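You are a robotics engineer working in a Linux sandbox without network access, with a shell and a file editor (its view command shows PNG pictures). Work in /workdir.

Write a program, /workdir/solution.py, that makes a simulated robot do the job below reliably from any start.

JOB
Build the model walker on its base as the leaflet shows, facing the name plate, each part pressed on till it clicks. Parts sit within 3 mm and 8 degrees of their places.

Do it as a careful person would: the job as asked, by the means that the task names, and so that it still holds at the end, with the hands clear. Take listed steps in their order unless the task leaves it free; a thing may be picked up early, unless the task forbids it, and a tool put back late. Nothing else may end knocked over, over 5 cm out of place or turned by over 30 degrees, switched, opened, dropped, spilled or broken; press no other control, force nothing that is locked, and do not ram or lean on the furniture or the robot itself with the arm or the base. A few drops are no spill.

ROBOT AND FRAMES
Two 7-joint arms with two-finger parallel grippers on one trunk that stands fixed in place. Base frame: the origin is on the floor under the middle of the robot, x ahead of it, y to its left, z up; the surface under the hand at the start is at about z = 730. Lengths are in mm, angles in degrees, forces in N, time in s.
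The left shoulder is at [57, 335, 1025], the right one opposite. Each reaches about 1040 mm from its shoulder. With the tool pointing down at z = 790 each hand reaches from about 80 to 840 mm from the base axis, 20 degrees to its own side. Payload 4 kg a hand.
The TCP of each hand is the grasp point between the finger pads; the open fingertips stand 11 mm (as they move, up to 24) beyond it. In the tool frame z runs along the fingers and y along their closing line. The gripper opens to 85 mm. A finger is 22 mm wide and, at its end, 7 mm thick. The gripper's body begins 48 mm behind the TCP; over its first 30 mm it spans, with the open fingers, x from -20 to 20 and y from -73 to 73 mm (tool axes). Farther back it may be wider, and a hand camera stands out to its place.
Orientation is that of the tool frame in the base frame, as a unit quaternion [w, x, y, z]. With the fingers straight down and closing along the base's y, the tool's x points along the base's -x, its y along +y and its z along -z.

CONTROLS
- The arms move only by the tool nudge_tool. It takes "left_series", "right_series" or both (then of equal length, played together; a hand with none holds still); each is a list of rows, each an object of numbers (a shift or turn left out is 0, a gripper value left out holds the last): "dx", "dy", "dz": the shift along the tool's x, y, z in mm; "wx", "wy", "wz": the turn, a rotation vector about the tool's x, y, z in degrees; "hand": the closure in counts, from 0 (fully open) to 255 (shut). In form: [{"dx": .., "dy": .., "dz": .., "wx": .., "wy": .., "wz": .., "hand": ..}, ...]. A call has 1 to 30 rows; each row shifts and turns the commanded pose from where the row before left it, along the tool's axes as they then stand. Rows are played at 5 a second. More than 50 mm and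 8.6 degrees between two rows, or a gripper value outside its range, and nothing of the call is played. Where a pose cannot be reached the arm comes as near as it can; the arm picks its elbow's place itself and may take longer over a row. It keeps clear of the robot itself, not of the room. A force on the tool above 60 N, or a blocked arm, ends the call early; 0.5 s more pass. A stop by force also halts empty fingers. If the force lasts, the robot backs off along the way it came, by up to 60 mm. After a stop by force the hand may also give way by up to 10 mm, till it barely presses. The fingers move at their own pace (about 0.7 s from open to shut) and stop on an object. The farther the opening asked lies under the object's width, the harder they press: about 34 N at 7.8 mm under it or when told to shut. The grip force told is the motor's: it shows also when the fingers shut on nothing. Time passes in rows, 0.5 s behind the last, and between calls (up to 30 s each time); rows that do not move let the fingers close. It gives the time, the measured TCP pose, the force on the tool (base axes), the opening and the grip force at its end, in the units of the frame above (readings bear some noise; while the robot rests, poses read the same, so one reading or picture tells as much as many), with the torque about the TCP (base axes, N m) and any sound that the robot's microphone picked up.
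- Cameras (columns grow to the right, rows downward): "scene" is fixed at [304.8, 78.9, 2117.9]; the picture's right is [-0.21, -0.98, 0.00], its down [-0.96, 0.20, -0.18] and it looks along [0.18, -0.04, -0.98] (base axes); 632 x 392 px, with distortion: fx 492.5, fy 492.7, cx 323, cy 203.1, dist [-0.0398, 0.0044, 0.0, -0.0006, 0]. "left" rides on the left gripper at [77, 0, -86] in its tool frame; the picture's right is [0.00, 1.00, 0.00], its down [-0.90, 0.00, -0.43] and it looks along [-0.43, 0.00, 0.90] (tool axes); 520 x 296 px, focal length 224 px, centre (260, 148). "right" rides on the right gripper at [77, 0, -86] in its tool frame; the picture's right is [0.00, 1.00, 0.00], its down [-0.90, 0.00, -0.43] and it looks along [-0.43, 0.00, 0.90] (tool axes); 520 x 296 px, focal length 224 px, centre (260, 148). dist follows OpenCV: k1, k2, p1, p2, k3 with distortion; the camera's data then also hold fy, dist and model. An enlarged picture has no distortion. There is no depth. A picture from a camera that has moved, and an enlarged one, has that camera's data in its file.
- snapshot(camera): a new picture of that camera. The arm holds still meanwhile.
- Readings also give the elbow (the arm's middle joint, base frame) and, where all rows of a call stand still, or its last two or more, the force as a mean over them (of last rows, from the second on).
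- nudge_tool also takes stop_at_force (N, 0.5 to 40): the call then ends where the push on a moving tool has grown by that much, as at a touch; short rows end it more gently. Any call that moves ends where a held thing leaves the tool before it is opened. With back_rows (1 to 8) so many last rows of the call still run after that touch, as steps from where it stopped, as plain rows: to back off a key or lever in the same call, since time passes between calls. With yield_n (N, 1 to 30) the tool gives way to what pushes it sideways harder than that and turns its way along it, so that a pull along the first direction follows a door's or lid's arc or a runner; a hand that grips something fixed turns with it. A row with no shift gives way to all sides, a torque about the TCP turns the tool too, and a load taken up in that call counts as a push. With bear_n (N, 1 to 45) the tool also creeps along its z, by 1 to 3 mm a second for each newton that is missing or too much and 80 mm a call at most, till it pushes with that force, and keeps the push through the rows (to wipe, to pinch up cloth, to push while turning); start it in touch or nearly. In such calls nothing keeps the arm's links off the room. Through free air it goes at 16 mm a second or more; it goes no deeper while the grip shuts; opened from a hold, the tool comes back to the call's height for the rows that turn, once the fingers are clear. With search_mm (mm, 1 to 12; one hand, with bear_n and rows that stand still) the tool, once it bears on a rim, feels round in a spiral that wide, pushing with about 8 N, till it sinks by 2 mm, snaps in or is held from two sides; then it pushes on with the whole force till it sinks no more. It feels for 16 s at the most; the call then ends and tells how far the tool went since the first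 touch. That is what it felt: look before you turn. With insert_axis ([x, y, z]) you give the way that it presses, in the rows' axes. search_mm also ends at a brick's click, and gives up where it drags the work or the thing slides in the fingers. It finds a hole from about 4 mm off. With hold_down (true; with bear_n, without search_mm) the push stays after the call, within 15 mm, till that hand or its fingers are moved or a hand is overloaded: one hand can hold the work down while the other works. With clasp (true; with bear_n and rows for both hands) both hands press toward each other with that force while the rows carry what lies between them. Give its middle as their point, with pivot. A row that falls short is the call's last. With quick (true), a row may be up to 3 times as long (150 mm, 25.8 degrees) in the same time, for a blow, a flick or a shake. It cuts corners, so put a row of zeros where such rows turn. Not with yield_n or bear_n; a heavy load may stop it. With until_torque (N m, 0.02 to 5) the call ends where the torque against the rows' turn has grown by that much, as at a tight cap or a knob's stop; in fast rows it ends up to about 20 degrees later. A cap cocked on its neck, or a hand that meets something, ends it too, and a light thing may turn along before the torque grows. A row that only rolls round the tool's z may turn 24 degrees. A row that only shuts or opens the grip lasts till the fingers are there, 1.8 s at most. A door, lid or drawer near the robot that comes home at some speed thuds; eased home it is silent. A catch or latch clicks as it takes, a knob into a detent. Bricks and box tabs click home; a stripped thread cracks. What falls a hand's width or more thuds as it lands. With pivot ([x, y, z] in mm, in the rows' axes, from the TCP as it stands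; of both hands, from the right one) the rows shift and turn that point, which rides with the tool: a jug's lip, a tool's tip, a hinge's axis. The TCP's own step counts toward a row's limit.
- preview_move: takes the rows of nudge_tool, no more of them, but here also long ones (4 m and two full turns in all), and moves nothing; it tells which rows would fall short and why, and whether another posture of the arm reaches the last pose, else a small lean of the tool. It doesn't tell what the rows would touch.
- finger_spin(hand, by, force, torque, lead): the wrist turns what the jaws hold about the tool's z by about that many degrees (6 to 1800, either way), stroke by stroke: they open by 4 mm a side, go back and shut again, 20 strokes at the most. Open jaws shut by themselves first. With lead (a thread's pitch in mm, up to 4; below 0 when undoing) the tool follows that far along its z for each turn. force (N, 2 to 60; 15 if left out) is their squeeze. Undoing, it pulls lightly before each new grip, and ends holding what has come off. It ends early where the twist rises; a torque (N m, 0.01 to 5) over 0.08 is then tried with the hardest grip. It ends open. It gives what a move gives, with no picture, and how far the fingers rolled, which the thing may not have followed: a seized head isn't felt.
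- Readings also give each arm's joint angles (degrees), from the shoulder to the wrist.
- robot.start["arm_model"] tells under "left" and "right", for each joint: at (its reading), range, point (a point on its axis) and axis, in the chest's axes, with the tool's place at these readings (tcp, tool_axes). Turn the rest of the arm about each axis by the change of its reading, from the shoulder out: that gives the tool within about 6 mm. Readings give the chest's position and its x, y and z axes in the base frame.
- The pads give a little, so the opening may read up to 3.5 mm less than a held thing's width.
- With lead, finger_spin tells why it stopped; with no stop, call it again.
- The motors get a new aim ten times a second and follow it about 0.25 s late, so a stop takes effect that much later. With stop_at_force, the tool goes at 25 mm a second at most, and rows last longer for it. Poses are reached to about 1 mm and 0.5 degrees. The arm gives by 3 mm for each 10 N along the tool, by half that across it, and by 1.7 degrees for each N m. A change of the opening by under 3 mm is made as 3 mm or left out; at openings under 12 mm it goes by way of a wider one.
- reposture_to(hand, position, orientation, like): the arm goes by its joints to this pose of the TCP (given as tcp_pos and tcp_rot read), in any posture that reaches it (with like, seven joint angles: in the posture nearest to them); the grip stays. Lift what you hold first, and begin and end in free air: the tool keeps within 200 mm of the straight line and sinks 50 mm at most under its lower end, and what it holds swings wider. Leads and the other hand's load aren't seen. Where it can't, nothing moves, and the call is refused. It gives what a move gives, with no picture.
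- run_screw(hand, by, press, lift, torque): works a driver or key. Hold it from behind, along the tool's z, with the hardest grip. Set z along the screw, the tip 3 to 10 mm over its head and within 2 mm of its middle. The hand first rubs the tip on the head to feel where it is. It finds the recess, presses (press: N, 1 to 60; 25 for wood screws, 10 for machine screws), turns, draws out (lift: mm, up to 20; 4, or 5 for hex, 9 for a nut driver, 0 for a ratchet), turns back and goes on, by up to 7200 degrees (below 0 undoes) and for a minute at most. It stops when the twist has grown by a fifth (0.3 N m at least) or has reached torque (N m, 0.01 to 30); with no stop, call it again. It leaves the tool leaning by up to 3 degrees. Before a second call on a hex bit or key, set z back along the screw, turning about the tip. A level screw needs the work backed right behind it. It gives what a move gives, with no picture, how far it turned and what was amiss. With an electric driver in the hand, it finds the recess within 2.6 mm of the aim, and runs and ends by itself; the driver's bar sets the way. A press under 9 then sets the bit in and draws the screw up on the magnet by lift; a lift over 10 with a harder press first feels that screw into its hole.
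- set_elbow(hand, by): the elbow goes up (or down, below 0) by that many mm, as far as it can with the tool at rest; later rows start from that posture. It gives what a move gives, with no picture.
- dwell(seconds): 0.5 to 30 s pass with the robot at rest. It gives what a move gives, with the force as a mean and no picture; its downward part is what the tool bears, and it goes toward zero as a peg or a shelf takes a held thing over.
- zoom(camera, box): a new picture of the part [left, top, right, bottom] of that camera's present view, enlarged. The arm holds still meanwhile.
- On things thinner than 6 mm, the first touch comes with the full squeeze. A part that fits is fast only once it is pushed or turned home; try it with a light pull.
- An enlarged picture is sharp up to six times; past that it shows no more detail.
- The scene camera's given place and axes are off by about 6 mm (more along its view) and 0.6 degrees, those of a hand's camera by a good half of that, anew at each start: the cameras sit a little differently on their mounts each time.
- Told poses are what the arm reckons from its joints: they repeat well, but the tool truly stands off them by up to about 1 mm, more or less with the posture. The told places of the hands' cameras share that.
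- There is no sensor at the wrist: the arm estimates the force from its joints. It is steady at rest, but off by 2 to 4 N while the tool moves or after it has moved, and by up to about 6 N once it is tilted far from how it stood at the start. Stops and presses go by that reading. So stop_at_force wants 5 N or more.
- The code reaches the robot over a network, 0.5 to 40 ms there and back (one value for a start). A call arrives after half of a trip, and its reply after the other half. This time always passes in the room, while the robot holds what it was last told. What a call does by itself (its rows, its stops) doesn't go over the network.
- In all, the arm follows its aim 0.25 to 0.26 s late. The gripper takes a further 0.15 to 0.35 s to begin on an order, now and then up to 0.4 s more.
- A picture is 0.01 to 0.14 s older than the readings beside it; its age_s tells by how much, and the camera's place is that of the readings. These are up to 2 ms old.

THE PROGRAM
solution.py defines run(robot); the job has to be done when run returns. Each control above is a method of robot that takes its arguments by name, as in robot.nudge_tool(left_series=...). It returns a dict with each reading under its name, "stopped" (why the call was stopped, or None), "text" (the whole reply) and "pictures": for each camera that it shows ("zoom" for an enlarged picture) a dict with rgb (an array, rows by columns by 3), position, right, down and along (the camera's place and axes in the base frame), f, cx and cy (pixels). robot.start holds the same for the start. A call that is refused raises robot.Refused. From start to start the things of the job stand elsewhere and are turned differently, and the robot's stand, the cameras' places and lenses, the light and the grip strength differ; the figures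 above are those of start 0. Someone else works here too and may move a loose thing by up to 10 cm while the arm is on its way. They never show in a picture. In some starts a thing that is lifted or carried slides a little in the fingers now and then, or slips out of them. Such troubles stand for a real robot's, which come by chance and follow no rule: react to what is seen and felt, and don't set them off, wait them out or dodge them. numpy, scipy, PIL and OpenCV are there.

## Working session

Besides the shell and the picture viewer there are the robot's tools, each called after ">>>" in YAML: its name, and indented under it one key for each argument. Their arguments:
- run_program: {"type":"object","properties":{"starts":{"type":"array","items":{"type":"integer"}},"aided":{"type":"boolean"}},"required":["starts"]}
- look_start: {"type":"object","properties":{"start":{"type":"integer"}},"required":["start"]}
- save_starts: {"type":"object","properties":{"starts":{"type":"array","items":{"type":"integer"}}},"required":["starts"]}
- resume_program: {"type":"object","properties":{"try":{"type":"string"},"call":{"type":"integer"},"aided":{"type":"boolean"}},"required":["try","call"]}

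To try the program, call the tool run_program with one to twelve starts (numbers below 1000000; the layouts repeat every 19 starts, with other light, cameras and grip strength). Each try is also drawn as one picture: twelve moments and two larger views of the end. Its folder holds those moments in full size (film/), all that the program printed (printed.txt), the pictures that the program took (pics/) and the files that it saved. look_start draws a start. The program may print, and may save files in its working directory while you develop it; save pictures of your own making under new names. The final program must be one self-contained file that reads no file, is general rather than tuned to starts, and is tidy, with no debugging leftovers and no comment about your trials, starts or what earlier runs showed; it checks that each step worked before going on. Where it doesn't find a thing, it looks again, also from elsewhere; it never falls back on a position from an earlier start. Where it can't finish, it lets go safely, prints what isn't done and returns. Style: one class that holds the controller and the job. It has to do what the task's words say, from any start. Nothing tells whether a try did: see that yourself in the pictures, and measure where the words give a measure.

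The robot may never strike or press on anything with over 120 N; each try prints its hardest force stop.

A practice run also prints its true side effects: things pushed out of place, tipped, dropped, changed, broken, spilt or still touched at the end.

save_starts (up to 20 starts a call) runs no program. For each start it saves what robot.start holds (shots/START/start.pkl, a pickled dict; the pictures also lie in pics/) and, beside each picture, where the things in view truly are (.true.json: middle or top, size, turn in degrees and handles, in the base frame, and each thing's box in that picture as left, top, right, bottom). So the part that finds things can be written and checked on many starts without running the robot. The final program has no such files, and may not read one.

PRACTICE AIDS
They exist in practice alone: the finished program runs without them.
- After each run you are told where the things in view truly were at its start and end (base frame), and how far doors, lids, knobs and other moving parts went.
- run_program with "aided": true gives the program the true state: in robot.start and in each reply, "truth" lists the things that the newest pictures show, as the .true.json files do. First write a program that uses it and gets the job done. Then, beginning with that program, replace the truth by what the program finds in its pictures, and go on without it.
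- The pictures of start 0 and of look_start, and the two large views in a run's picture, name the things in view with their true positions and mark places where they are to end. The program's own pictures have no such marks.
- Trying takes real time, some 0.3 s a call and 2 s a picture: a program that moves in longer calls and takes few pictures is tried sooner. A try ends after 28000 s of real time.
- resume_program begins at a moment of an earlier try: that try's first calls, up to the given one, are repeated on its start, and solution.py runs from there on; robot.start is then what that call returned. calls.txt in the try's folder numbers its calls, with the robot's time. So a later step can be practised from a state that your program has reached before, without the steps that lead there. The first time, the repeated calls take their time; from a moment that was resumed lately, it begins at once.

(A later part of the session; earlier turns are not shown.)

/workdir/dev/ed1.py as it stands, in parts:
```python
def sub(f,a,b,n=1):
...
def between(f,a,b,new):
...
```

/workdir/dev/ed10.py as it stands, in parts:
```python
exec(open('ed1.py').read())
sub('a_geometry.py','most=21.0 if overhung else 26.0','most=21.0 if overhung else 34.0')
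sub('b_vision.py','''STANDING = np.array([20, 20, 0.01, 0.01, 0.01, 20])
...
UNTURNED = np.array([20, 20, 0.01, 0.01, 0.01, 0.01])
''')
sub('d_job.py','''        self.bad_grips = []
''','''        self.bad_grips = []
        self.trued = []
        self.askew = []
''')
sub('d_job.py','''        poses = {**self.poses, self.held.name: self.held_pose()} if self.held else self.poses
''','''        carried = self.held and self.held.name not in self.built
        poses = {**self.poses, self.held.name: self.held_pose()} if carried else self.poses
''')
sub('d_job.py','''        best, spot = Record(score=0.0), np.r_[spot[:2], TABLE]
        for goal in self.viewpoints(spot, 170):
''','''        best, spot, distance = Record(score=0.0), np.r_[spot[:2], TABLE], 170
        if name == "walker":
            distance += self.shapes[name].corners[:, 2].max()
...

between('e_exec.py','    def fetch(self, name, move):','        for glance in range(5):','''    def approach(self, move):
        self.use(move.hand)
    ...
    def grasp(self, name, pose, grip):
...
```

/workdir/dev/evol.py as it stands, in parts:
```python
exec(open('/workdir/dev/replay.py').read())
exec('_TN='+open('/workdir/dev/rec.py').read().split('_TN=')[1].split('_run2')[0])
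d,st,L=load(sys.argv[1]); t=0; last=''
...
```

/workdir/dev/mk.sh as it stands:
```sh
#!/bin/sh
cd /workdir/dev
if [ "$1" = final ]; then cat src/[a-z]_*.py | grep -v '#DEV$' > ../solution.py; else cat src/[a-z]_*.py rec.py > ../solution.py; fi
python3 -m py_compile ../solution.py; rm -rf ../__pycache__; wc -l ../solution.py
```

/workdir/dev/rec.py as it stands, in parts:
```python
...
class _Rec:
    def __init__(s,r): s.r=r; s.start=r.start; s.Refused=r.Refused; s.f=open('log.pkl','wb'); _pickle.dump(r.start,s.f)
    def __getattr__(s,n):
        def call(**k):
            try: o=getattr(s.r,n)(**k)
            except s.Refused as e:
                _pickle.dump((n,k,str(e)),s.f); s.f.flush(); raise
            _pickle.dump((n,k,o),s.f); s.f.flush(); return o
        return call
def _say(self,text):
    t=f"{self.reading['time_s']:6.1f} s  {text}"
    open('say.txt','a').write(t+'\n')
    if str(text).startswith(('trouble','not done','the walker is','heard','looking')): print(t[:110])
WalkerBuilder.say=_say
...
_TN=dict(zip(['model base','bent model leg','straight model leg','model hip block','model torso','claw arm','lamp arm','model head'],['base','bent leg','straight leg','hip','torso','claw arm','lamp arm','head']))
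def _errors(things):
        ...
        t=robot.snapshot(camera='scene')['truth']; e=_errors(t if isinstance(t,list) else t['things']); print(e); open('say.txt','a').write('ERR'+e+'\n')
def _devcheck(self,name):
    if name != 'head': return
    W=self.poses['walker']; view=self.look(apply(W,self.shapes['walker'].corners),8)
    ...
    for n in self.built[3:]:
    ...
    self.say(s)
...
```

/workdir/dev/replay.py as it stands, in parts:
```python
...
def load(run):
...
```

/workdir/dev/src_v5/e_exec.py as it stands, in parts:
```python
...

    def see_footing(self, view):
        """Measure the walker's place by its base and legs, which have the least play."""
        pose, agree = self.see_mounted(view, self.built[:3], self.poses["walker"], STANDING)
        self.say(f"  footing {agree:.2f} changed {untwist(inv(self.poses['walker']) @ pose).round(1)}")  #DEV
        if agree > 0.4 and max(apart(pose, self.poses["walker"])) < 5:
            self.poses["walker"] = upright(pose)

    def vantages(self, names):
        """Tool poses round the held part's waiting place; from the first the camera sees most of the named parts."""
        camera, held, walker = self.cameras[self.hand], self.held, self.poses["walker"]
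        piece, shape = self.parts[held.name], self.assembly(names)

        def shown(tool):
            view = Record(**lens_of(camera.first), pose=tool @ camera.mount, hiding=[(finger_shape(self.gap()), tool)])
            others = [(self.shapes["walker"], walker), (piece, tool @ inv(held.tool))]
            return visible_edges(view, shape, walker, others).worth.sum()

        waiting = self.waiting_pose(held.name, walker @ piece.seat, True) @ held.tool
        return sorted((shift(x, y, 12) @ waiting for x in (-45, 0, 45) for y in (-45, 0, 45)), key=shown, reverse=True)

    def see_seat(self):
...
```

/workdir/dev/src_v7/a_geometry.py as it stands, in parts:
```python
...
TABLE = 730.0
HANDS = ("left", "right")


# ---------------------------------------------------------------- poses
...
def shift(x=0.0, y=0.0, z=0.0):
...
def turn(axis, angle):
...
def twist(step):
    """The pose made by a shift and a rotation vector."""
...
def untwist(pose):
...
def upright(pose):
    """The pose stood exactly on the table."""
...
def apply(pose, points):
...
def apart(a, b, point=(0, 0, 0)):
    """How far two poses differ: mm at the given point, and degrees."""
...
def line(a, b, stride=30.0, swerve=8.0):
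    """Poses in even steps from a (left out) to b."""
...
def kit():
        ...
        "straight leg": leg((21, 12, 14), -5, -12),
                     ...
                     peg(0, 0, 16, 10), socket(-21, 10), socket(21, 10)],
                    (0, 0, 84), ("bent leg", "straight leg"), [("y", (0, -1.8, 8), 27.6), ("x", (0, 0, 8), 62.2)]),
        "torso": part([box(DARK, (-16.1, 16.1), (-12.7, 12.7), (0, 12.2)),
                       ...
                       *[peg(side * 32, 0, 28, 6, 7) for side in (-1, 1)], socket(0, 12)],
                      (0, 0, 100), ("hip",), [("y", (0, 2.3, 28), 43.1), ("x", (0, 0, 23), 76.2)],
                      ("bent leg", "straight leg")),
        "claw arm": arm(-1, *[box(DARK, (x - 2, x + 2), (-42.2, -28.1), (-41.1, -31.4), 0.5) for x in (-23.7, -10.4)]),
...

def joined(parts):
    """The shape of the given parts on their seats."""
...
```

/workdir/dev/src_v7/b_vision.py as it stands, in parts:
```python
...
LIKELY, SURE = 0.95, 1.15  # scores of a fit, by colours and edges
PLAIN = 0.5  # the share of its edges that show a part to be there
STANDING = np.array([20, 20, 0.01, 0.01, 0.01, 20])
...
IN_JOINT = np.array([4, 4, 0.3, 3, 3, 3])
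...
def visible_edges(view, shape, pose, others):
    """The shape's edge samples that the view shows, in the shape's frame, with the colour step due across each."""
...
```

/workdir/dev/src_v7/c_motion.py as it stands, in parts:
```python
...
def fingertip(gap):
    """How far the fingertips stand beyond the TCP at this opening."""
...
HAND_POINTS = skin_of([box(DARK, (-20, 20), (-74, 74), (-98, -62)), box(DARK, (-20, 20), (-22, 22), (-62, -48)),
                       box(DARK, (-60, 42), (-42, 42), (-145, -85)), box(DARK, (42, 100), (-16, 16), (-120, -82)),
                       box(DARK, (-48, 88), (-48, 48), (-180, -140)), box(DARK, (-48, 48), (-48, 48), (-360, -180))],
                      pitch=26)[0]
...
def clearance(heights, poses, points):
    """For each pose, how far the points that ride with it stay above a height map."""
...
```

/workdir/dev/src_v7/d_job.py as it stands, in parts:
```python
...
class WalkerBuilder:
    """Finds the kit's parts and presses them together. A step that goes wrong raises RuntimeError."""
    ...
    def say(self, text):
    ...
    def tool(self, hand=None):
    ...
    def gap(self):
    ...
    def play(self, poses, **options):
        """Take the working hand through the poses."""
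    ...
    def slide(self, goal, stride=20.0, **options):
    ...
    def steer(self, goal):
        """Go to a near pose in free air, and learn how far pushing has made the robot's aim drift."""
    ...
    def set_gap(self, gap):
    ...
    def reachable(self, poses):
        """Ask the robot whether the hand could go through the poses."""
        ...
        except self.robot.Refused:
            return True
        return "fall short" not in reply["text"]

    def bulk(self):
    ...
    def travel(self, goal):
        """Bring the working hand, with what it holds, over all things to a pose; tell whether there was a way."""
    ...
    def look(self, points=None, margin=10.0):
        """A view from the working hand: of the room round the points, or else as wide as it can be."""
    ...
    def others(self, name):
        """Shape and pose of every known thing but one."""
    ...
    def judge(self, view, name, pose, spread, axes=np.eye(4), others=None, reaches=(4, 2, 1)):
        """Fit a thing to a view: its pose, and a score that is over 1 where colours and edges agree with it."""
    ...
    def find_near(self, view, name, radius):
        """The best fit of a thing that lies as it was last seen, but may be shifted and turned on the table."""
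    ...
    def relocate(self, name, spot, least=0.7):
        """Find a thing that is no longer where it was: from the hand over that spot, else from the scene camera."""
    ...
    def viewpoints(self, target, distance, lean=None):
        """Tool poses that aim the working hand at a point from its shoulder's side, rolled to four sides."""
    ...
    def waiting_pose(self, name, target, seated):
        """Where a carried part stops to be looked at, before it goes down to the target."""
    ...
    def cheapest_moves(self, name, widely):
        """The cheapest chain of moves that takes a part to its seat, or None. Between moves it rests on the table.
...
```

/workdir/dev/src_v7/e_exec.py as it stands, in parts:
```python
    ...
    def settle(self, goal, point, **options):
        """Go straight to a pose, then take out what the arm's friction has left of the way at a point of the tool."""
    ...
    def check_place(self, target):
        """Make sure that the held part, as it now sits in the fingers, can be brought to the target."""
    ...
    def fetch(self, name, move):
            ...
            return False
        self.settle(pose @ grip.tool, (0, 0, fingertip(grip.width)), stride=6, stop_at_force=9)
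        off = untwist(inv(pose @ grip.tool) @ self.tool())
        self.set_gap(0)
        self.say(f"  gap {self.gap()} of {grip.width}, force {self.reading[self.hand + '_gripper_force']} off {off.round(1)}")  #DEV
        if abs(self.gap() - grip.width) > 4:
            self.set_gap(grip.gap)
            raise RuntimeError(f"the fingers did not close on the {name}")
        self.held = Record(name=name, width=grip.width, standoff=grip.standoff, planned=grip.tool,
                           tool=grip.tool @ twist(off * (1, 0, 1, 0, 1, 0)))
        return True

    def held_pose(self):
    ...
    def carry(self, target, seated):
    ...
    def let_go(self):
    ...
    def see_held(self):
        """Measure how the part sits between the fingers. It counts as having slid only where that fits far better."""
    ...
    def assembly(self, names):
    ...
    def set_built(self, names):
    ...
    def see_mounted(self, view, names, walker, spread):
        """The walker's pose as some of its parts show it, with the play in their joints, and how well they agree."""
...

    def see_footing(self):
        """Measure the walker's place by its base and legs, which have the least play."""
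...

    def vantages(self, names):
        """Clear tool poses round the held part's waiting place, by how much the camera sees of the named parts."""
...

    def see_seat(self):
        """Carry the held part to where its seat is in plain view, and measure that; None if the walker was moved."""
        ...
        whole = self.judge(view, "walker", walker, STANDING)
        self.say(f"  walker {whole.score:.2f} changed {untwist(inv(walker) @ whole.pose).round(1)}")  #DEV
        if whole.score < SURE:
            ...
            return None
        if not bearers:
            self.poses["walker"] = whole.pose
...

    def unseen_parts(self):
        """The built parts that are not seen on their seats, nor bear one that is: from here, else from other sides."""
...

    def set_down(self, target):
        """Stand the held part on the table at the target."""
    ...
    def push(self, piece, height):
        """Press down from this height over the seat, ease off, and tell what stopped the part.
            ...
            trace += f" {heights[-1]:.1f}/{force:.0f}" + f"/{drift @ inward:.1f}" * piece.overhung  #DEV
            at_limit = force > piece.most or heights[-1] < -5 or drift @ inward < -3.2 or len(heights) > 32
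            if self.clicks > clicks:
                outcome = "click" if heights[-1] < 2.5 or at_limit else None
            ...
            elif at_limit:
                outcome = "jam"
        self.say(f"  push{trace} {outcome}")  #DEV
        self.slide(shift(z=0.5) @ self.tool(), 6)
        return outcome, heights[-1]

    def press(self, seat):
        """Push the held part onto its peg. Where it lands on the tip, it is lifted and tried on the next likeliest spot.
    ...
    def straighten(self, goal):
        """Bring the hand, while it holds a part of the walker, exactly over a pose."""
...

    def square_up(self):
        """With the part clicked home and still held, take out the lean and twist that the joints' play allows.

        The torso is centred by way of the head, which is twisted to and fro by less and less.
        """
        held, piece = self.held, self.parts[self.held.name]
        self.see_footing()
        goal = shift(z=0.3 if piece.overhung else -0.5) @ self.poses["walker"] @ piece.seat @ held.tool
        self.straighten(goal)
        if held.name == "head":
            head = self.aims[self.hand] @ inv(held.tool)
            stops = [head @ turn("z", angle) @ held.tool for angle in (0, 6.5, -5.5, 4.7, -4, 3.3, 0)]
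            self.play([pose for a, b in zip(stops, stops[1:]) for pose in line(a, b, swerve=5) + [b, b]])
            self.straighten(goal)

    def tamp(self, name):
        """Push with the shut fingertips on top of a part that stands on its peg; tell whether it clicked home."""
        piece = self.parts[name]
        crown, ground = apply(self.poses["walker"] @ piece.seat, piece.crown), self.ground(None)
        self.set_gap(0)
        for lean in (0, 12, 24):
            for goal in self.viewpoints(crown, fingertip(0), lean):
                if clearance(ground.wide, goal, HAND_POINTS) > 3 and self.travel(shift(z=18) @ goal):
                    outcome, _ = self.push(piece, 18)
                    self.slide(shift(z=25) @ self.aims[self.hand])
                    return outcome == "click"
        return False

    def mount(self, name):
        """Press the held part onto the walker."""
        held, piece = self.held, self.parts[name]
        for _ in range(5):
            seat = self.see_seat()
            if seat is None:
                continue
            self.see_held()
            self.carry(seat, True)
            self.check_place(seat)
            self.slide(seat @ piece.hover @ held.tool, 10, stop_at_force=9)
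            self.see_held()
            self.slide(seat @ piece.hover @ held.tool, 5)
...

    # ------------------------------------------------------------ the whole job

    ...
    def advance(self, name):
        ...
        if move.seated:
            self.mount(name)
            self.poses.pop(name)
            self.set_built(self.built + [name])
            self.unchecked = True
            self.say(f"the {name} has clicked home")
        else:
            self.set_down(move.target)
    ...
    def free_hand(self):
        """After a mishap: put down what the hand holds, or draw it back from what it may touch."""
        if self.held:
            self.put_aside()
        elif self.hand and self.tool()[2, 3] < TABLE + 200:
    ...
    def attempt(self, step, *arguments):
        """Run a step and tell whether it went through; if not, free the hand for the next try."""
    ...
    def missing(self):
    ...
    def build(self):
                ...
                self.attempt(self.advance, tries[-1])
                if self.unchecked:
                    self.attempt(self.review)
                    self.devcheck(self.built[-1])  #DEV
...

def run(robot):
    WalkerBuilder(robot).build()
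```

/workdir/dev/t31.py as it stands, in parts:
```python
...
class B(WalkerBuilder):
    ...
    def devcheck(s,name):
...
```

```bash
cd /workdir/dev; cat >> ed10.py <<'EOF'
between('e_exec.py','        self.settle(pose @ grip.tool, (0, 0, fingertip(grip.width)), stride=6, stop_at_force=9)\n        off = untwist(inv(pose @ grip.tool) @ self.tool())\n        self.set_gap(0)\n        self.say(f"  gap {self.gap()} of {grip.width}, force {self.reading[self.hand + \'_gripper_force\']} off {off.round(1)}")  #DEV\n        if abs(self.gap() - grip.width) > 4:\n            self.set_gap(grip.gap)\n            raise RuntimeError(f"the fingers did not close on the {name}")\n        self.held = Record(name=name, width=grip.width, standoff=grip.standoff, planned=grip.tool,\n                           tool=grip.tool @ twist(off * (1, 0, 1, 0, 1, 0)))\n        return True','        return True\n\n    def held_pose','        self.grasp(name, pose, grip)\n')
sub('d_job.py','''        self.trued = []
''','')
between('e_exec.py','    def see_footing(self):','    def vantages','''    def see_footing(self, view):
        """Measure the place of the round base, and its heading if the name plate shows; tell whether both were seen."""
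        walker = self.poses["walker"]
        edges = visible_edges(view, self.parts["base"], walker, self.others(None))
        plate = (edges.coloured & (edges.points[:, 1] < -57)).sum() > 20
        pose, agree = self.see_mounted(view, ["base"], walker, STANDING if plate else UNTURNED)
        self.say(f"  footing {agree:.2f} plate {(edges.coloured & (edges.points[:, 1] < -57)).sum()} changed {untwist(inv(self.poses['walker']) @ pose)[[0, 1, 5]].round(1)}")  #DEV
        if agree < 0.58 or max(apart(pose, walker)) > 8:
            return False
        self.poses["walker"] = upright(pose)
        return plate

    def see_offset(self, view, name):
        """The twist by which a built part sits off its seat, or None if it is not plainly seen."""
        walker, seat = self.poses["walker"], self.parts[name].seat
        pose, agree = self.see_mounted(view, [name], walker, IN_JOINT)
        self.say(f"    {name} {agree:.2f} {untwist(inv(walker @ seat) @ pose @ seat).round(1)} misfit {misfit(self.parts[name], untwist(inv(walker @ seat) @ pose @ seat)):.1f}")  #DEV
        return untwist(inv(walker @ seat) @ pose @ seat) if agree > PLAIN else None

''')
sub('a_geometry.py','''def joined(parts):''','''def misfit(piece, offset):
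    """How far a twist takes a part from its seat, in level mm at its middle or its top; 2.5 degrees count as 1 mm."""
    points = np.array([piece.centre, piece.crown])
    return max(*norm((apply(twist(offset), points) - points)[:, :2], axis=1), norm(offset[3:]) / 2.5)


def joined(parts):''')
between('e_exec.py','    def unseen_parts(self):','    def set_down','')
between('e_exec.py','    def square_up(self):','    # ------------------------------------------------------------ the whole job','''    def square_up(self):
        """With the part clicked home and still held, take out the lean and twist that the joints' play allows.

        A leg also leans in the fingers, so it is looked at after each try. The torso is centred by way of the
        head, which is twisted to and fro by less and less.
        """
        held, piece = self.held, self.parts[self.held.name]
        for _ in range(4 if held.name in LEGS else 1):
            view = self.look(apply(self.poses["walker"], self.assembly(self.built[:3]).corners), 8)
            self.see_footing(view)
            seat = self.poses["walker"] @ piece.seat
            offset = self.see_offset(view, held.name) if held.name in LEGS else None
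            if offset is not None:
                held.tool = inv(seat @ twist(offset)) @ view.tool
                if misfit(piece, offset) < 0.7:
                    return
            goal = shift(z=0.3 if piece.overhung else -0.5) @ seat @ held.tool
            self.straighten(goal)
        if held.name == "head":
            head = self.aims[self.hand] @ inv(held.tool)
            stops = [head @ turn("z", angle) @ held.tool for angle in (0, 6.5, -5.5, 4.7, -4, 3.3, 0)]
            self.play([pose for a, b in zip(stops, stops[1:]) for pose in line(a, b, swerve=5) + [b, b]])
            self.straighten(goal)

    def tamp(self, name):
        """Let go of a part that is stuck on its peg, and push it home with the shut fingertips."""
        piece, clicks = self.parts[name], self.clicks
        self.poses[name] = self.held_pose()
        self.let_go()
        crown = np.r_[apply(self.poses[name], piece.crown)[:2], TABLE + apply(piece.seat, piece.crown)[2]]
        ground, heights = self.ground(name), []
        self.set_gap(0)
        for goal in [goal for lean in (0, 12, 24) for goal in self.viewpoints(crown, fingertip(0), lean)]:
            if (self.clicks == clicks and len(heights) < 3 and clearance(ground.wide, goal, HAND_POINTS) > 3
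                    and self.reachable(line(self.aims[self.hand], goal)) and self.travel(shift(z=24) @ goal)):
                self.steer(shift(z=10) @ goal)
                heights.append(self.push(piece, 10)[1])
                self.slide(shift(z=30) @ self.aims[self.hand])
        if self.clicks == clicks and not any(-2.5 < height < 1 for height in heights):
            raise RuntimeError(f"the {name} stands on its peg but does not go home")

    def count_in(self, name):
        self.poses.pop(name)
        self.set_built(self.built + [name])
        self.unchecked = True
        self.say(f"the {name} is pressed home")

    def mount(self, name):
        """Press the held part onto the walker."""
        held, piece = self.held, self.parts[name]
        for _ in range(2):
            seat = self.see_seat()
            self.see_held()
            self.carry(seat, True)
            self.check_place(seat)
            self.slide(seat @ piece.hover @ held.tool, 10, stop_at_force=9)
            self.see_held()
            self.slide(seat @ piece.hover @ held.tool, 5)
            self.slide(shift(z=piece.peg_height + 4.5) @ seat @ held.tool, 5)
            outcome = self.press(seat)
            if outcome == "click":
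                self.count_in(name)
                self.square_up()
                self.let_go()
                return
            if outcome == "jam":
                self.see_held()
                off = (self.held_pose() - seat)[:3, 3]
                self.say(f"  no click, off {off.round(1)}")  #DEV
                if norm(off[:2]) < 4.5 and -2.5 < off[2] < piece.peg_height - 3:
                    self.tamp(name)
                    self.count_in(name)
                    return
            self.slide(shift(z=piece.peg_height + 7) @ self.aims[self.hand], 4)
            self.slide(self.waiting_pose(name, seat, True) @ held.tool, 8)
        self.unchecked = True
        raise RuntimeError(f"the {name} does not go onto its peg")

    # ------------------------------------------------------------ checking

    def ends(self):
        """The built parts that bear no other, the newest first."""
        return [name for name in self.built[:0:-1] if not any(name in self.parts[other].parents for other in self.built)]

    def is_off(self, name, offset, share=1.0):
        """Whether a part misses its seat by more than a share of what may be: little for legs, as the hip spans both."""
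        return misfit(self.parts[name], offset) > share * (1.2 if name in LEGS else np.inf if self.missing() else 2.0)

    def inspect(self):
        """The offsets of the walker's ends, seen from here and from other sides while in doubt; None if it has moved."""
        shape, sightings, offsets = self.shapes["walker"], {name: [] for name in self.ends()}, None
        for goal in [None, *self.viewpoints(apply(self.poses["walker"], shape.centre), 150)]:
            if goal is None or self.travel(goal):
                view = self.look(apply(self.poses["walker"], shape.corners), 8)
                if self.see_footing(view):
                    for name, seen in sightings.items():
                        seen += [offset for offset in [self.see_offset(view, name)] if offset is not None]
                    offsets = {name: np.median(seen, 0) for name, seen in sightings.items() if seen}
                    if all(name in offsets and not self.is_off(name, offsets[name], 0.6) for name in sightings):
                        break
        return offsets

    def has_come_off(self, name):
        """Look round the walker for a part that is not seen on it. If it lies there, it counts as loose again."""
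        walker, before = self.poses["walker"], self.built
        self.set_built(set(before) - {name})
        if (self.attempt(self.relocate, name, walker[:3, 3], SURE)
                and apart(self.poses[name], walker @ self.parts[name].seat, self.parts[name].centre)[0] > 10):
            self.say(f"the {name} has come off")
            return True
        self.poses.pop(name, None)
        self.set_built(before)
        return False

    def true_up(self, name, offset):
        """Take hold of a built part again and square it up."""
        self.say(f"truing up the {name}")
        before, self.boldness = self.built, 1
        self.poses[name] = self.poses["walker"] @ self.parts[name].seat @ twist(offset)
        self.set_built(set(before) - {name})
        moves = self.cheapest_moves(name, False)
        self.poses.pop(name)
        self.set_built(before)
        if moves and moves[0].seated:
            self.approach(moves[0])
            self.grasp(name, moves[0].source, moves[0].grip)
            self.square_up()
            self.let_go()

    def review(self, trued):
        """Check that the walker's ends are on and sit true, and mend one thing that is amiss.

        The head is tried first, since it also straightens all that is under it.
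        """
        self.unchecked, offsets = False, self.inspect()
        if offsets is None:
            self.relocate("walker", self.poses["walker"][:3, 3])
            self.unchecked = True
        elif any(self.has_come_off(name) for name in self.ends() if name not in offsets):
            self.unchecked = True
        else:
            self.askew = [name for name, offset in offsets.items() if misfit(self.parts[name], offset) > 3]
            off = [name for name, offset in offsets.items() if self.is_off(name, offset)]
            choices = [name for name in offsets if (name in off or off and name == "head") and trued.count(name) < 2]
            if choices:
                trued.append(min(choices, key=trued.count))
                self.unchecked = True
                self.true_up(trued[-1], offsets[trued[-1]])

''')
sub('a_geometry.py','HANDS = ("left", "right")\n','HANDS = ("left", "right")\nLEGS = ("bent leg", "straight leg")\n')
sub('a_geometry.py','(0, 0, 84), ("bent leg", "straight leg"), [','(0, 0, 84), LEGS, [')
sub('a_geometry.py',''', ("x", (0, 0, 23), 76.2)],
                      ("bent leg", "straight leg")),''',''', ("x", (0, 0, 23), 76.2)], LEGS),''')
# push
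sub('e_exec.py','''            at_limit = force > piece.most or heights[-1] < -5 or drift @ inward < -3.2 or len(heights) > 32
''','''            at_limit = force > piece.most or heights[-1] < -5 or drift @ inward < -3.2 or len(heights) > 36
''')
sub('e_exec.py','''                outcome = "jam"
''','''                outcome = "jam" if force > 6 else "miss"
''')
sub('e_exec.py','''        return outcome, heights[-1]
''','''        return "click" if self.clicks > clicks else outcome, heights[-1]
''')
# see_seat
between('e_exec.py','    def see_seat(self):','        if not bearers:','''    def see_bearers(self, view, walker):
        """The walker's pose in a view, and the fits of the parts under the held one; None if it has been moved."""
        whole = self.judge(view, "walker", walker, STANDING)
        self.say(f"  walker {whole.score:.2f} changed {untwist(inv(walker) @ whole.pose).round(1)}")  #DEV
        if whole.score < SURE:
            moved = self.find_near(view, "walker", 20)
            whole = moved if moved.score > max(whole.score + 0.15, SURE) else whole
        bearers = {name: self.see_mounted(view, [name], whole.pose, IN_JOINT)
                   for name in self.parts[self.held.name].parents if name != "base"}
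        if whole.score < LIKELY and not any(agree > PLAIN for _, agree in bearers.values()):
            self.relocate("walker", walker[:3, 3])
        elif max(apart(whole.pose, walker)) > 7:
            self.poses["walker"] = whole.pose
        else:
            return whole.pose, bearers
        return None

    def see_seat(self):
        """Carry the held part to where its seat is in plain view, and measure that."""
        piece = self.parts[self.held.name]
        for _ in range(4):
            walker = upright(self.poses["walker"])
            if not any(self.travel(tool) for tool in self.vantages(piece.parents)):
                self.carry(walker @ piece.seat, True)
            view = self.look(apply(walker, self.assembly(piece.parents + piece.beside).corners), 12)
            sighting = self.see_bearers(view, walker)
            if sighting:
                break
        else:
            raise RuntimeError("the walker cannot be made out")
        walker, bearers = sighting
''')
s=open('src/e_exec.py').read(); i=s.index('        if not bearers:'); j=s.index('    def set_down'); open('src/e_exec.py','w').write(s[:i]+s[i:j].replace('whole.pose','walker')+s[j:])
sub('e_exec.py','''            self.mount(name)
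            self.poses.pop(name)
            self.set_built(self.built + [name])
            self.unchecked = True
            self.say(f"the {name} has clicked home")
''','''            self.mount(name)
''')
sub('e_exec.py','''        """After a mishap: put down what the hand holds, or draw it back from what it may touch."""
        if self.held:
''','''        """After a mishap: give up what the hand holds, or draw it back from what it may touch."""
        if self.held and self.held.name in self.built:
            self.let_go()
        elif self.held:
''')
between('e_exec.py','                if self.unchecked:\n                    self.attempt(self.review)','def run(robot):','''                trued = []
                for _ in range(8):
                    if self.unchecked:
                        self.attempt(self.review, trued)
                self.devcheck()  #DEV
        self.attempt(self.use, None)
        undone = [f"the {name} is not on" for name in self.missing()] + [f"the {name} is askew" for name in self.askew]
        self.say(f"not done: {', '.join(undone)}" if undone else "the walker is built")


''')
EOF
python3 ed10.py; python3 - <<'EOF'
s=open('/workdir/dev/rec.py').read()
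i=s.index('def _devcheck')
s=s[:i]+'''def _devcheck(self):
    t=self.robot.last_truth
    if t and self.built[-1]!=getattr(self,'_lastb','base'):
        self._lastb=self.built[-1]; self.say('  TRUE'+_errors([x for x in t if _TN.get(x['name']) in self.built]))
WalkerBuilder.devcheck=_devcheck
'''
s=s.replace("            _pickle.dump((n,k,o),s.f); s.f.flush(); return o","            if n=='zoom' and 'truth' in o: s.last_truth=o['truth']\n            _pickle.dump((n,k,o),s.f); s.f.flush(); return o").replace("s.r=r; s.start","s.r=r; s.last_truth=None; s.start").replace("'heard','looking')","'heard','looking','truing')")
open('/workdir/dev/rec.py','w').write(s)
EOF
./mk.sh; python3 - <<'EOF'
import pickle,glob,collections
C=collections.Counter()
for f in glob.glob('/workdir/runs/027*/log.pkl'):
    f=open(f,'rb'); pickle.load(f)
    while True:
        try: n,k,o=pickle.load(f)
        except EOFError: break
        if isinstance(o,dict): C[n,o.get('heard'),'time_s' in o]+=1
print(C)
EOF
sed -n '/def see_bearers/,/def set_down/p' src/e_exec.py
```

```text
1862 ../solution.py
Counter({('nudge_tool', None, True): 2518, ('zoom', None, False): 326, ('preview_move', None, False): 298, ('reposture_to', None, True): 26, ('nudge_tool', 'snap', True): 22, ('snapshot', None, False): 6, ('dwell', None, True): 3, ('nudge_tool', 'pop', True): 1})
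    def see_bearers(self, view, walker):
        """The walker's pose in a view, and the fits of the parts under the held one; None if it has been moved."""
        whole = self.judge(view, "walker", walker, STANDING)
        self.say(f"  walker {whole.score:.2f} changed {untwist(inv(walker) @ whole.pose).round(1)}")  #DEV
        if whole.score < SURE:
            moved = self.find_near(view, "walker", 20)
            whole = moved if moved.score > max(whole.score + 0.15, SURE) else whole
        bearers = {name: self.see_mounted(view, [name], whole.pose, IN_JOINT)
                   for name in self.parts[self.held.name].parents if name != "base"}
        if whole.score < LIKELY and not any(agree > PLAIN for _, agree in bearers.values()):
            self.relocate("walker", walker[:3, 3])
        elif max(apart(whole.pose, walker)) > 7:
            self.poses["walker"] = whole.pose
        else:
            return whole.pose, bearers
        return None

    def see_seat(self):
        """Carry the held part to where its seat is in plain view, and measure that."""
        piece = self.parts[self.held.name]
        for _ in range(4):
            walker = upright(self.poses["walker"])
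            if not any(self.travel(tool) for tool in self.vantages(piece.parents)):
                self.carry(walker @ piece.seat, True)
            view = self.look(apply(walker, self.assembly(piece.parents + piece.beside).corners), 12)
            sighting = self.see_bearers(view, walker)
            if sighting:
                break
        else:
            raise RuntimeError("the walker cannot be made out")
        walker, bearers = sighting
        if not bearers:
            self.poses["walker"] = walker
        seat, tip, play = walker @ piece.seat, (0, 0, piece.peg_height), np.zeros(3)
        for name, (pose, agree) in bearers.items():
            corners = apply(self.parts[name].seat, self.parts[name].corners)
            sunk = apply(walker, corners)[:, 2].min() - apply(pose, corners)[:, 2].min()
            sight = apply(seat, tip) - view.pose[:3, 3]
            seen = apply(pose @ piece.seat, tip) + sight * sunk / min(sight[2], -0.6 * norm(sight))
            play += (seen - apply(seat, tip)) * (agree > PLAIN) / len(bearers)
            self.say(f"  play {agree:.2f} {(seen - apply(seat, tip)).round(1)} turned {untwist(inv(walker) @ pose)[3:].round(1)}")  #DEV
        return shift(*play) @ seat

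    def set_down(self, target):
```

```bash
cd /workdir/dev; ./mk.sh; cat >> ../solution.py <<'EOF'
_press=WalkerBuilder.press
def _weak(self,seat):
    P=self.parts[self.held.name]; m=P.most; P.most=9.5
    try: return _press(self,seat)
    finally: P.most=m
WalkerBuilder.press=_weak
EOF
```

```text
1862 ../solution.py
```

>>> run_program:
  starts: [42,43,44]
  aided: true

```text
start 42: the program ran to its end; ended at 751 s after 680 calls; force stops 0; side effects: none; picture: runs/028_start42/film.png
truly, at the start (base frame, mm): model base middle [446.0, -52.0, 741.0], turned 76.0 degrees; bent model leg middle [488.0, 139.0, 740.0], turned -23.0 degrees; straight model leg middle [696.0, 150.0, 740.0], turned -139.0 degrees; model hip block middle [588.0, -121.0, 742.0], turned 106.0 degrees; model torso middle [664.0, -35.0, 755.0], turned 103.0 degrees; claw arm middle [710.0, 57.0, 745.0], turned 167.0 degrees; lamp arm middle [510.0, 318.0, 742.0], turned -172.0 degrees; model head middle [609.0, 121.0, 740.0], turned 142.0 degrees; black piano key middle [477.0, -196.0, 744.0], turned -93.0 degrees; black piano key middle [637.0, -181.0, 744.0], turned -93.0 degrees; black piano key middle [627.0, -223.0, 744.0], turned -86.0 degrees; a piano key middle [459.0, -248.0, 738.0], turned -92.0 degrees; black piano key middle [637.0, -269.0, 744.0], turned -88.0 degrees; d piano key middle [459.0, -300.0, 738.0], turned -89.0 degrees; blue plug middle [546.0, 415.0, 736.0], turned -90.0 degrees; high c piano key middle [459.0, -352.0, 738.0], turned -87.0 degrees
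truly, at the end (base frame, mm): model base middle [446.0, -52.0, 741.0], turned 76.0 degrees; bent model leg middle [453.0, -75.0, 784.0], turned 76.0 degrees; straight model leg middle [441.0, -29.0, 783.0], turned 75.0 degrees; model hip block middle [447.0, -52.0, 827.0], turned 76.0 degrees; model torso middle [442.0, -51.0, 856.0], turned 75.0 degrees; claw arm middle [448.0, -96.0, 843.0], turned 75.0 degrees; lamp arm middle [467.0, -14.0, 844.0], turned 78.0 degrees; model head middle [445.0, -52.0, 883.0], turned 76.0 degrees; low c piano key middle [459.0, -456.0, 738.0], turned -87.0 degrees; blue patch lead middle [454.0, 436.0, 733.0]; f piano key middle [459.0, -404.0, 738.0], turned -92.0 degrees; yellow patch lead middle [454.0, 528.0, 733.0]; high c piano key middle [459.0, -352.0, 738.0], turned -87.0 degrees; blue plug middle [546.0, 457.0, 736.0], turned -90.0 degrees; yellow plug middle [546.0, 507.0, 736.0], turned -90.0 degrees; blue plug middle [546.0, 415.0, 736.0], turned -90.0 degrees
 168.0 s  truing up the bent leg
 322.0 s  looking for the torso
 472.1 s  trouble: the claw arm has shifted too far in the fingers
 596.1 s  trouble: the lamp arm does not go onto its peg
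 723.6 s  truing up the head
 750.7 s  the walker is built
 bent 0.4,0.6,0.4/0/0 stra 0.1,0.2,-0.6/-1/0 hip 0.2,0.8,0.5/0/1 tors 0.0,1.9,0.5/-1/1 claw -0.2,2.1,0.2/-1/1 lamp -0.1,0.9,1.2/2/2 head -0.2,2.0,0.5/0/1

start 43: the program ran to its end; ended at 901 s after 963 calls; force stops 0; side effects: none; picture: runs/028_start43/film.png
truly, at the start (base frame, mm): model base middle [674.0, -19.0, 741.0], turned -175.0 degrees; bent model leg middle [640.0, -158.0, 740.0], turned -15.0 degrees; straight model leg middle [618.0, 145.0, 740.0], turned 99.0 degrees; model hip block middle [530.0, -46.0, 742.0], turned -132.0 degrees; model torso middle [500.0, -138.0, 755.0], turned 36.0 degrees; claw arm middle [529.0, 69.0, 745.0], turned -121.0 degrees; lamp arm middle [432.0, 36.0, 742.0], turned 149.0 degrees; model head middle [509.0, 178.0, 740.0], turned -21.0 degrees; blue plug middle [546.0, 265.0, 736.0], turned -90.0 degrees; blue patch lead middle [454.0, 286.0, 733.0]; blue plug middle [546.0, 307.0, 736.0], turned -90.0 degrees; black piano key middle [478.0, -346.0, 744.0], turned -93.0 degrees; yellow plug middle [546.0, 357.0, 736.0], turned -90.0 degrees; black piano key middle [638.0, -331.0, 744.0], turned -93.0 degrees; a piano key middle [459.0, -398.0, 738.0], turned -92.0 degrees; black piano key middle [628.0, -373.0, 744.0], turned -86.0 degrees
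truly, at the end (base frame, mm): model base middle [676.0, -21.0, 741.0], turned -176.0 degrees; bent model leg middle [695.0, -7.0, 784.0], turned -175.0 degrees; straight model leg middle [655.0, -32.0, 784.0], turned -177.0 degrees; model hip block middle [675.0, -19.0, 827.0], turned -177.0 degrees; model torso middle [675.0, -23.0, 856.0], turned -176.0 degrees; claw arm middle [715.0, -3.0, 843.0], turned -175.0 degrees; lamp arm middle [633.0, -11.0, 843.0], turned -178.0 degrees; model head middle [675.0, -20.0, 883.0], turned -176.0 degrees; d piano key middle [459.0, -450.0, 738.0], turned -89.0 degrees; high c piano key middle [459.0, -502.0, 738.0], turned -87.0 degrees; white patch lead middle [454.0, 471.0, 733.0]; a piano key middle [459.0, -398.0, 738.0], turned -92.0 degrees; f piano key middle [459.0, -554.0, 738.0], turned -92.0 degrees; yellow patch lead middle [454.0, 378.0, 733.0]; white plug middle [546.0, 491.0, 736.0], turned -90.0 degrees; white plug middle [546.0, 449.0, 736.0], turned -90.0 degrees
 544.3 s  trouble: the lamp arm does not go onto its peg
 643.8 s  trouble: the lamp arm does not go onto its peg
 853.5 s  truing up the head
 900.5 s  the walker is built
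 bent 1.1,0.3,0.4/1/1 stra 0.7,-0.7,0.4/-1/1 hip 0.9,-0.3,0.5/-1/0 tors 1.1,-0.3,0.5/0/0 claw 1.9,-0.6,0.2/1/1 lamp 0.2,-0.9,0.2/-2/2 head 0.9,-0.1,0.5/0/1

start 44: the program ran to its end; ended at 749 s after 662 calls; force stops 0; side effects: none; picture: runs/028_start44/film.png
truly, at the start (base frame, mm): model base middle [610.0, 111.0, 741.0], turned -99.0 degrees; bent model leg middle [457.0, 46.0, 740.0], turned -28.0 degrees; straight model leg middle [728.0, 117.0, 740.0], turned -103.0 degrees; model hip block middle [487.0, 159.0, 742.0], turned 124.0 degrees; model torso middle [640.0, -111.0, 755.0], turned -179.0 degrees; claw arm middle [487.0, 249.0, 745.0], turned -109.0 degrees; lamp arm middle [615.0, 280.0, 742.0], turned -130.0 degrees; model head middle [739.0, 296.0, 740.0], turned -67.0 degrees; black piano key middle [478.0, -246.0, 744.0], turned -93.0 degrees; blue plug middle [546.0, 365.0, 736.0], turned -90.0 degrees; black piano key middle [638.0, -231.0, 744.0], turned -93.0 degrees; blue patch lead middle [454.0, 386.0, 733.0]; black piano key middle [628.0, -273.0, 744.0], turned -86.0 degrees; a piano key middle [459.0, -298.0, 738.0], turned -92.0 degrees; blue plug middle [546.0, 407.0, 736.0], turned -90.0 degrees; black piano key middle [638.0, -319.0, 744.0], turned -88.0 degrees
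truly, at the end (base frame, mm): model base middle [610.0, 111.0, 741.0], turned -99.0 degrees; bent model leg middle [601.0, 134.0, 784.0], turned -99.0 degrees; straight model leg middle [617.0, 89.0, 783.0], turned -99.0 degrees; model hip block middle [609.0, 111.0, 827.0], turned -99.0 degrees; model torso middle [613.0, 111.0, 855.0], turned -99.0 degrees; claw arm middle [603.0, 154.0, 843.0], turned -97.0 degrees; lamp arm middle [592.0, 71.0, 843.0], turned -99.0 degrees; model head middle [610.0, 111.0, 882.0], turned -99.0 degrees; f piano key middle [459.0, -454.0, 738.0], turned -92.0 degrees; low c piano key middle [459.0, -506.0, 738.0], turned -87.0 degrees; yellow patch lead middle [454.0, 478.0, 733.0]; high c piano key middle [459.0, -402.0, 738.0], turned -87.0 degrees; blue patch lead middle [454.0, 386.0, 733.0]; white patch lead middle [454.0, 571.0, 733.0]; d piano key middle [459.0, -350.0, 738.0], turned -89.0 degrees; yellow plug middle [546.0, 457.0, 736.0], turned -90.0 degrees
 401.9 s  trouble: the claw arm slipped out of the fingers
 403.0 s  looking for the claw arm
 564.4 s  trouble: the lamp arm slipped out of the fingers
 565.5 s  looking for the lamp arm
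 598.6 s  trouble: the lamp arm has shifted too far in the fingers
 626.0 s  looking for the lamp arm
 749.0 s  the walker is built
 bent -0.3,0.5,0.4/0/0 stra -0.4,0.2,-0.6/0/0 hip 0.2,0.8,0.5/0/0 tors -0.5,0.7,-0.5/0/0 claw 0.6,1.0,0.2/2/0 lamp 0.3,0.6,0.2/0/1 head 0.0,1.0,-0.5/0/0
```

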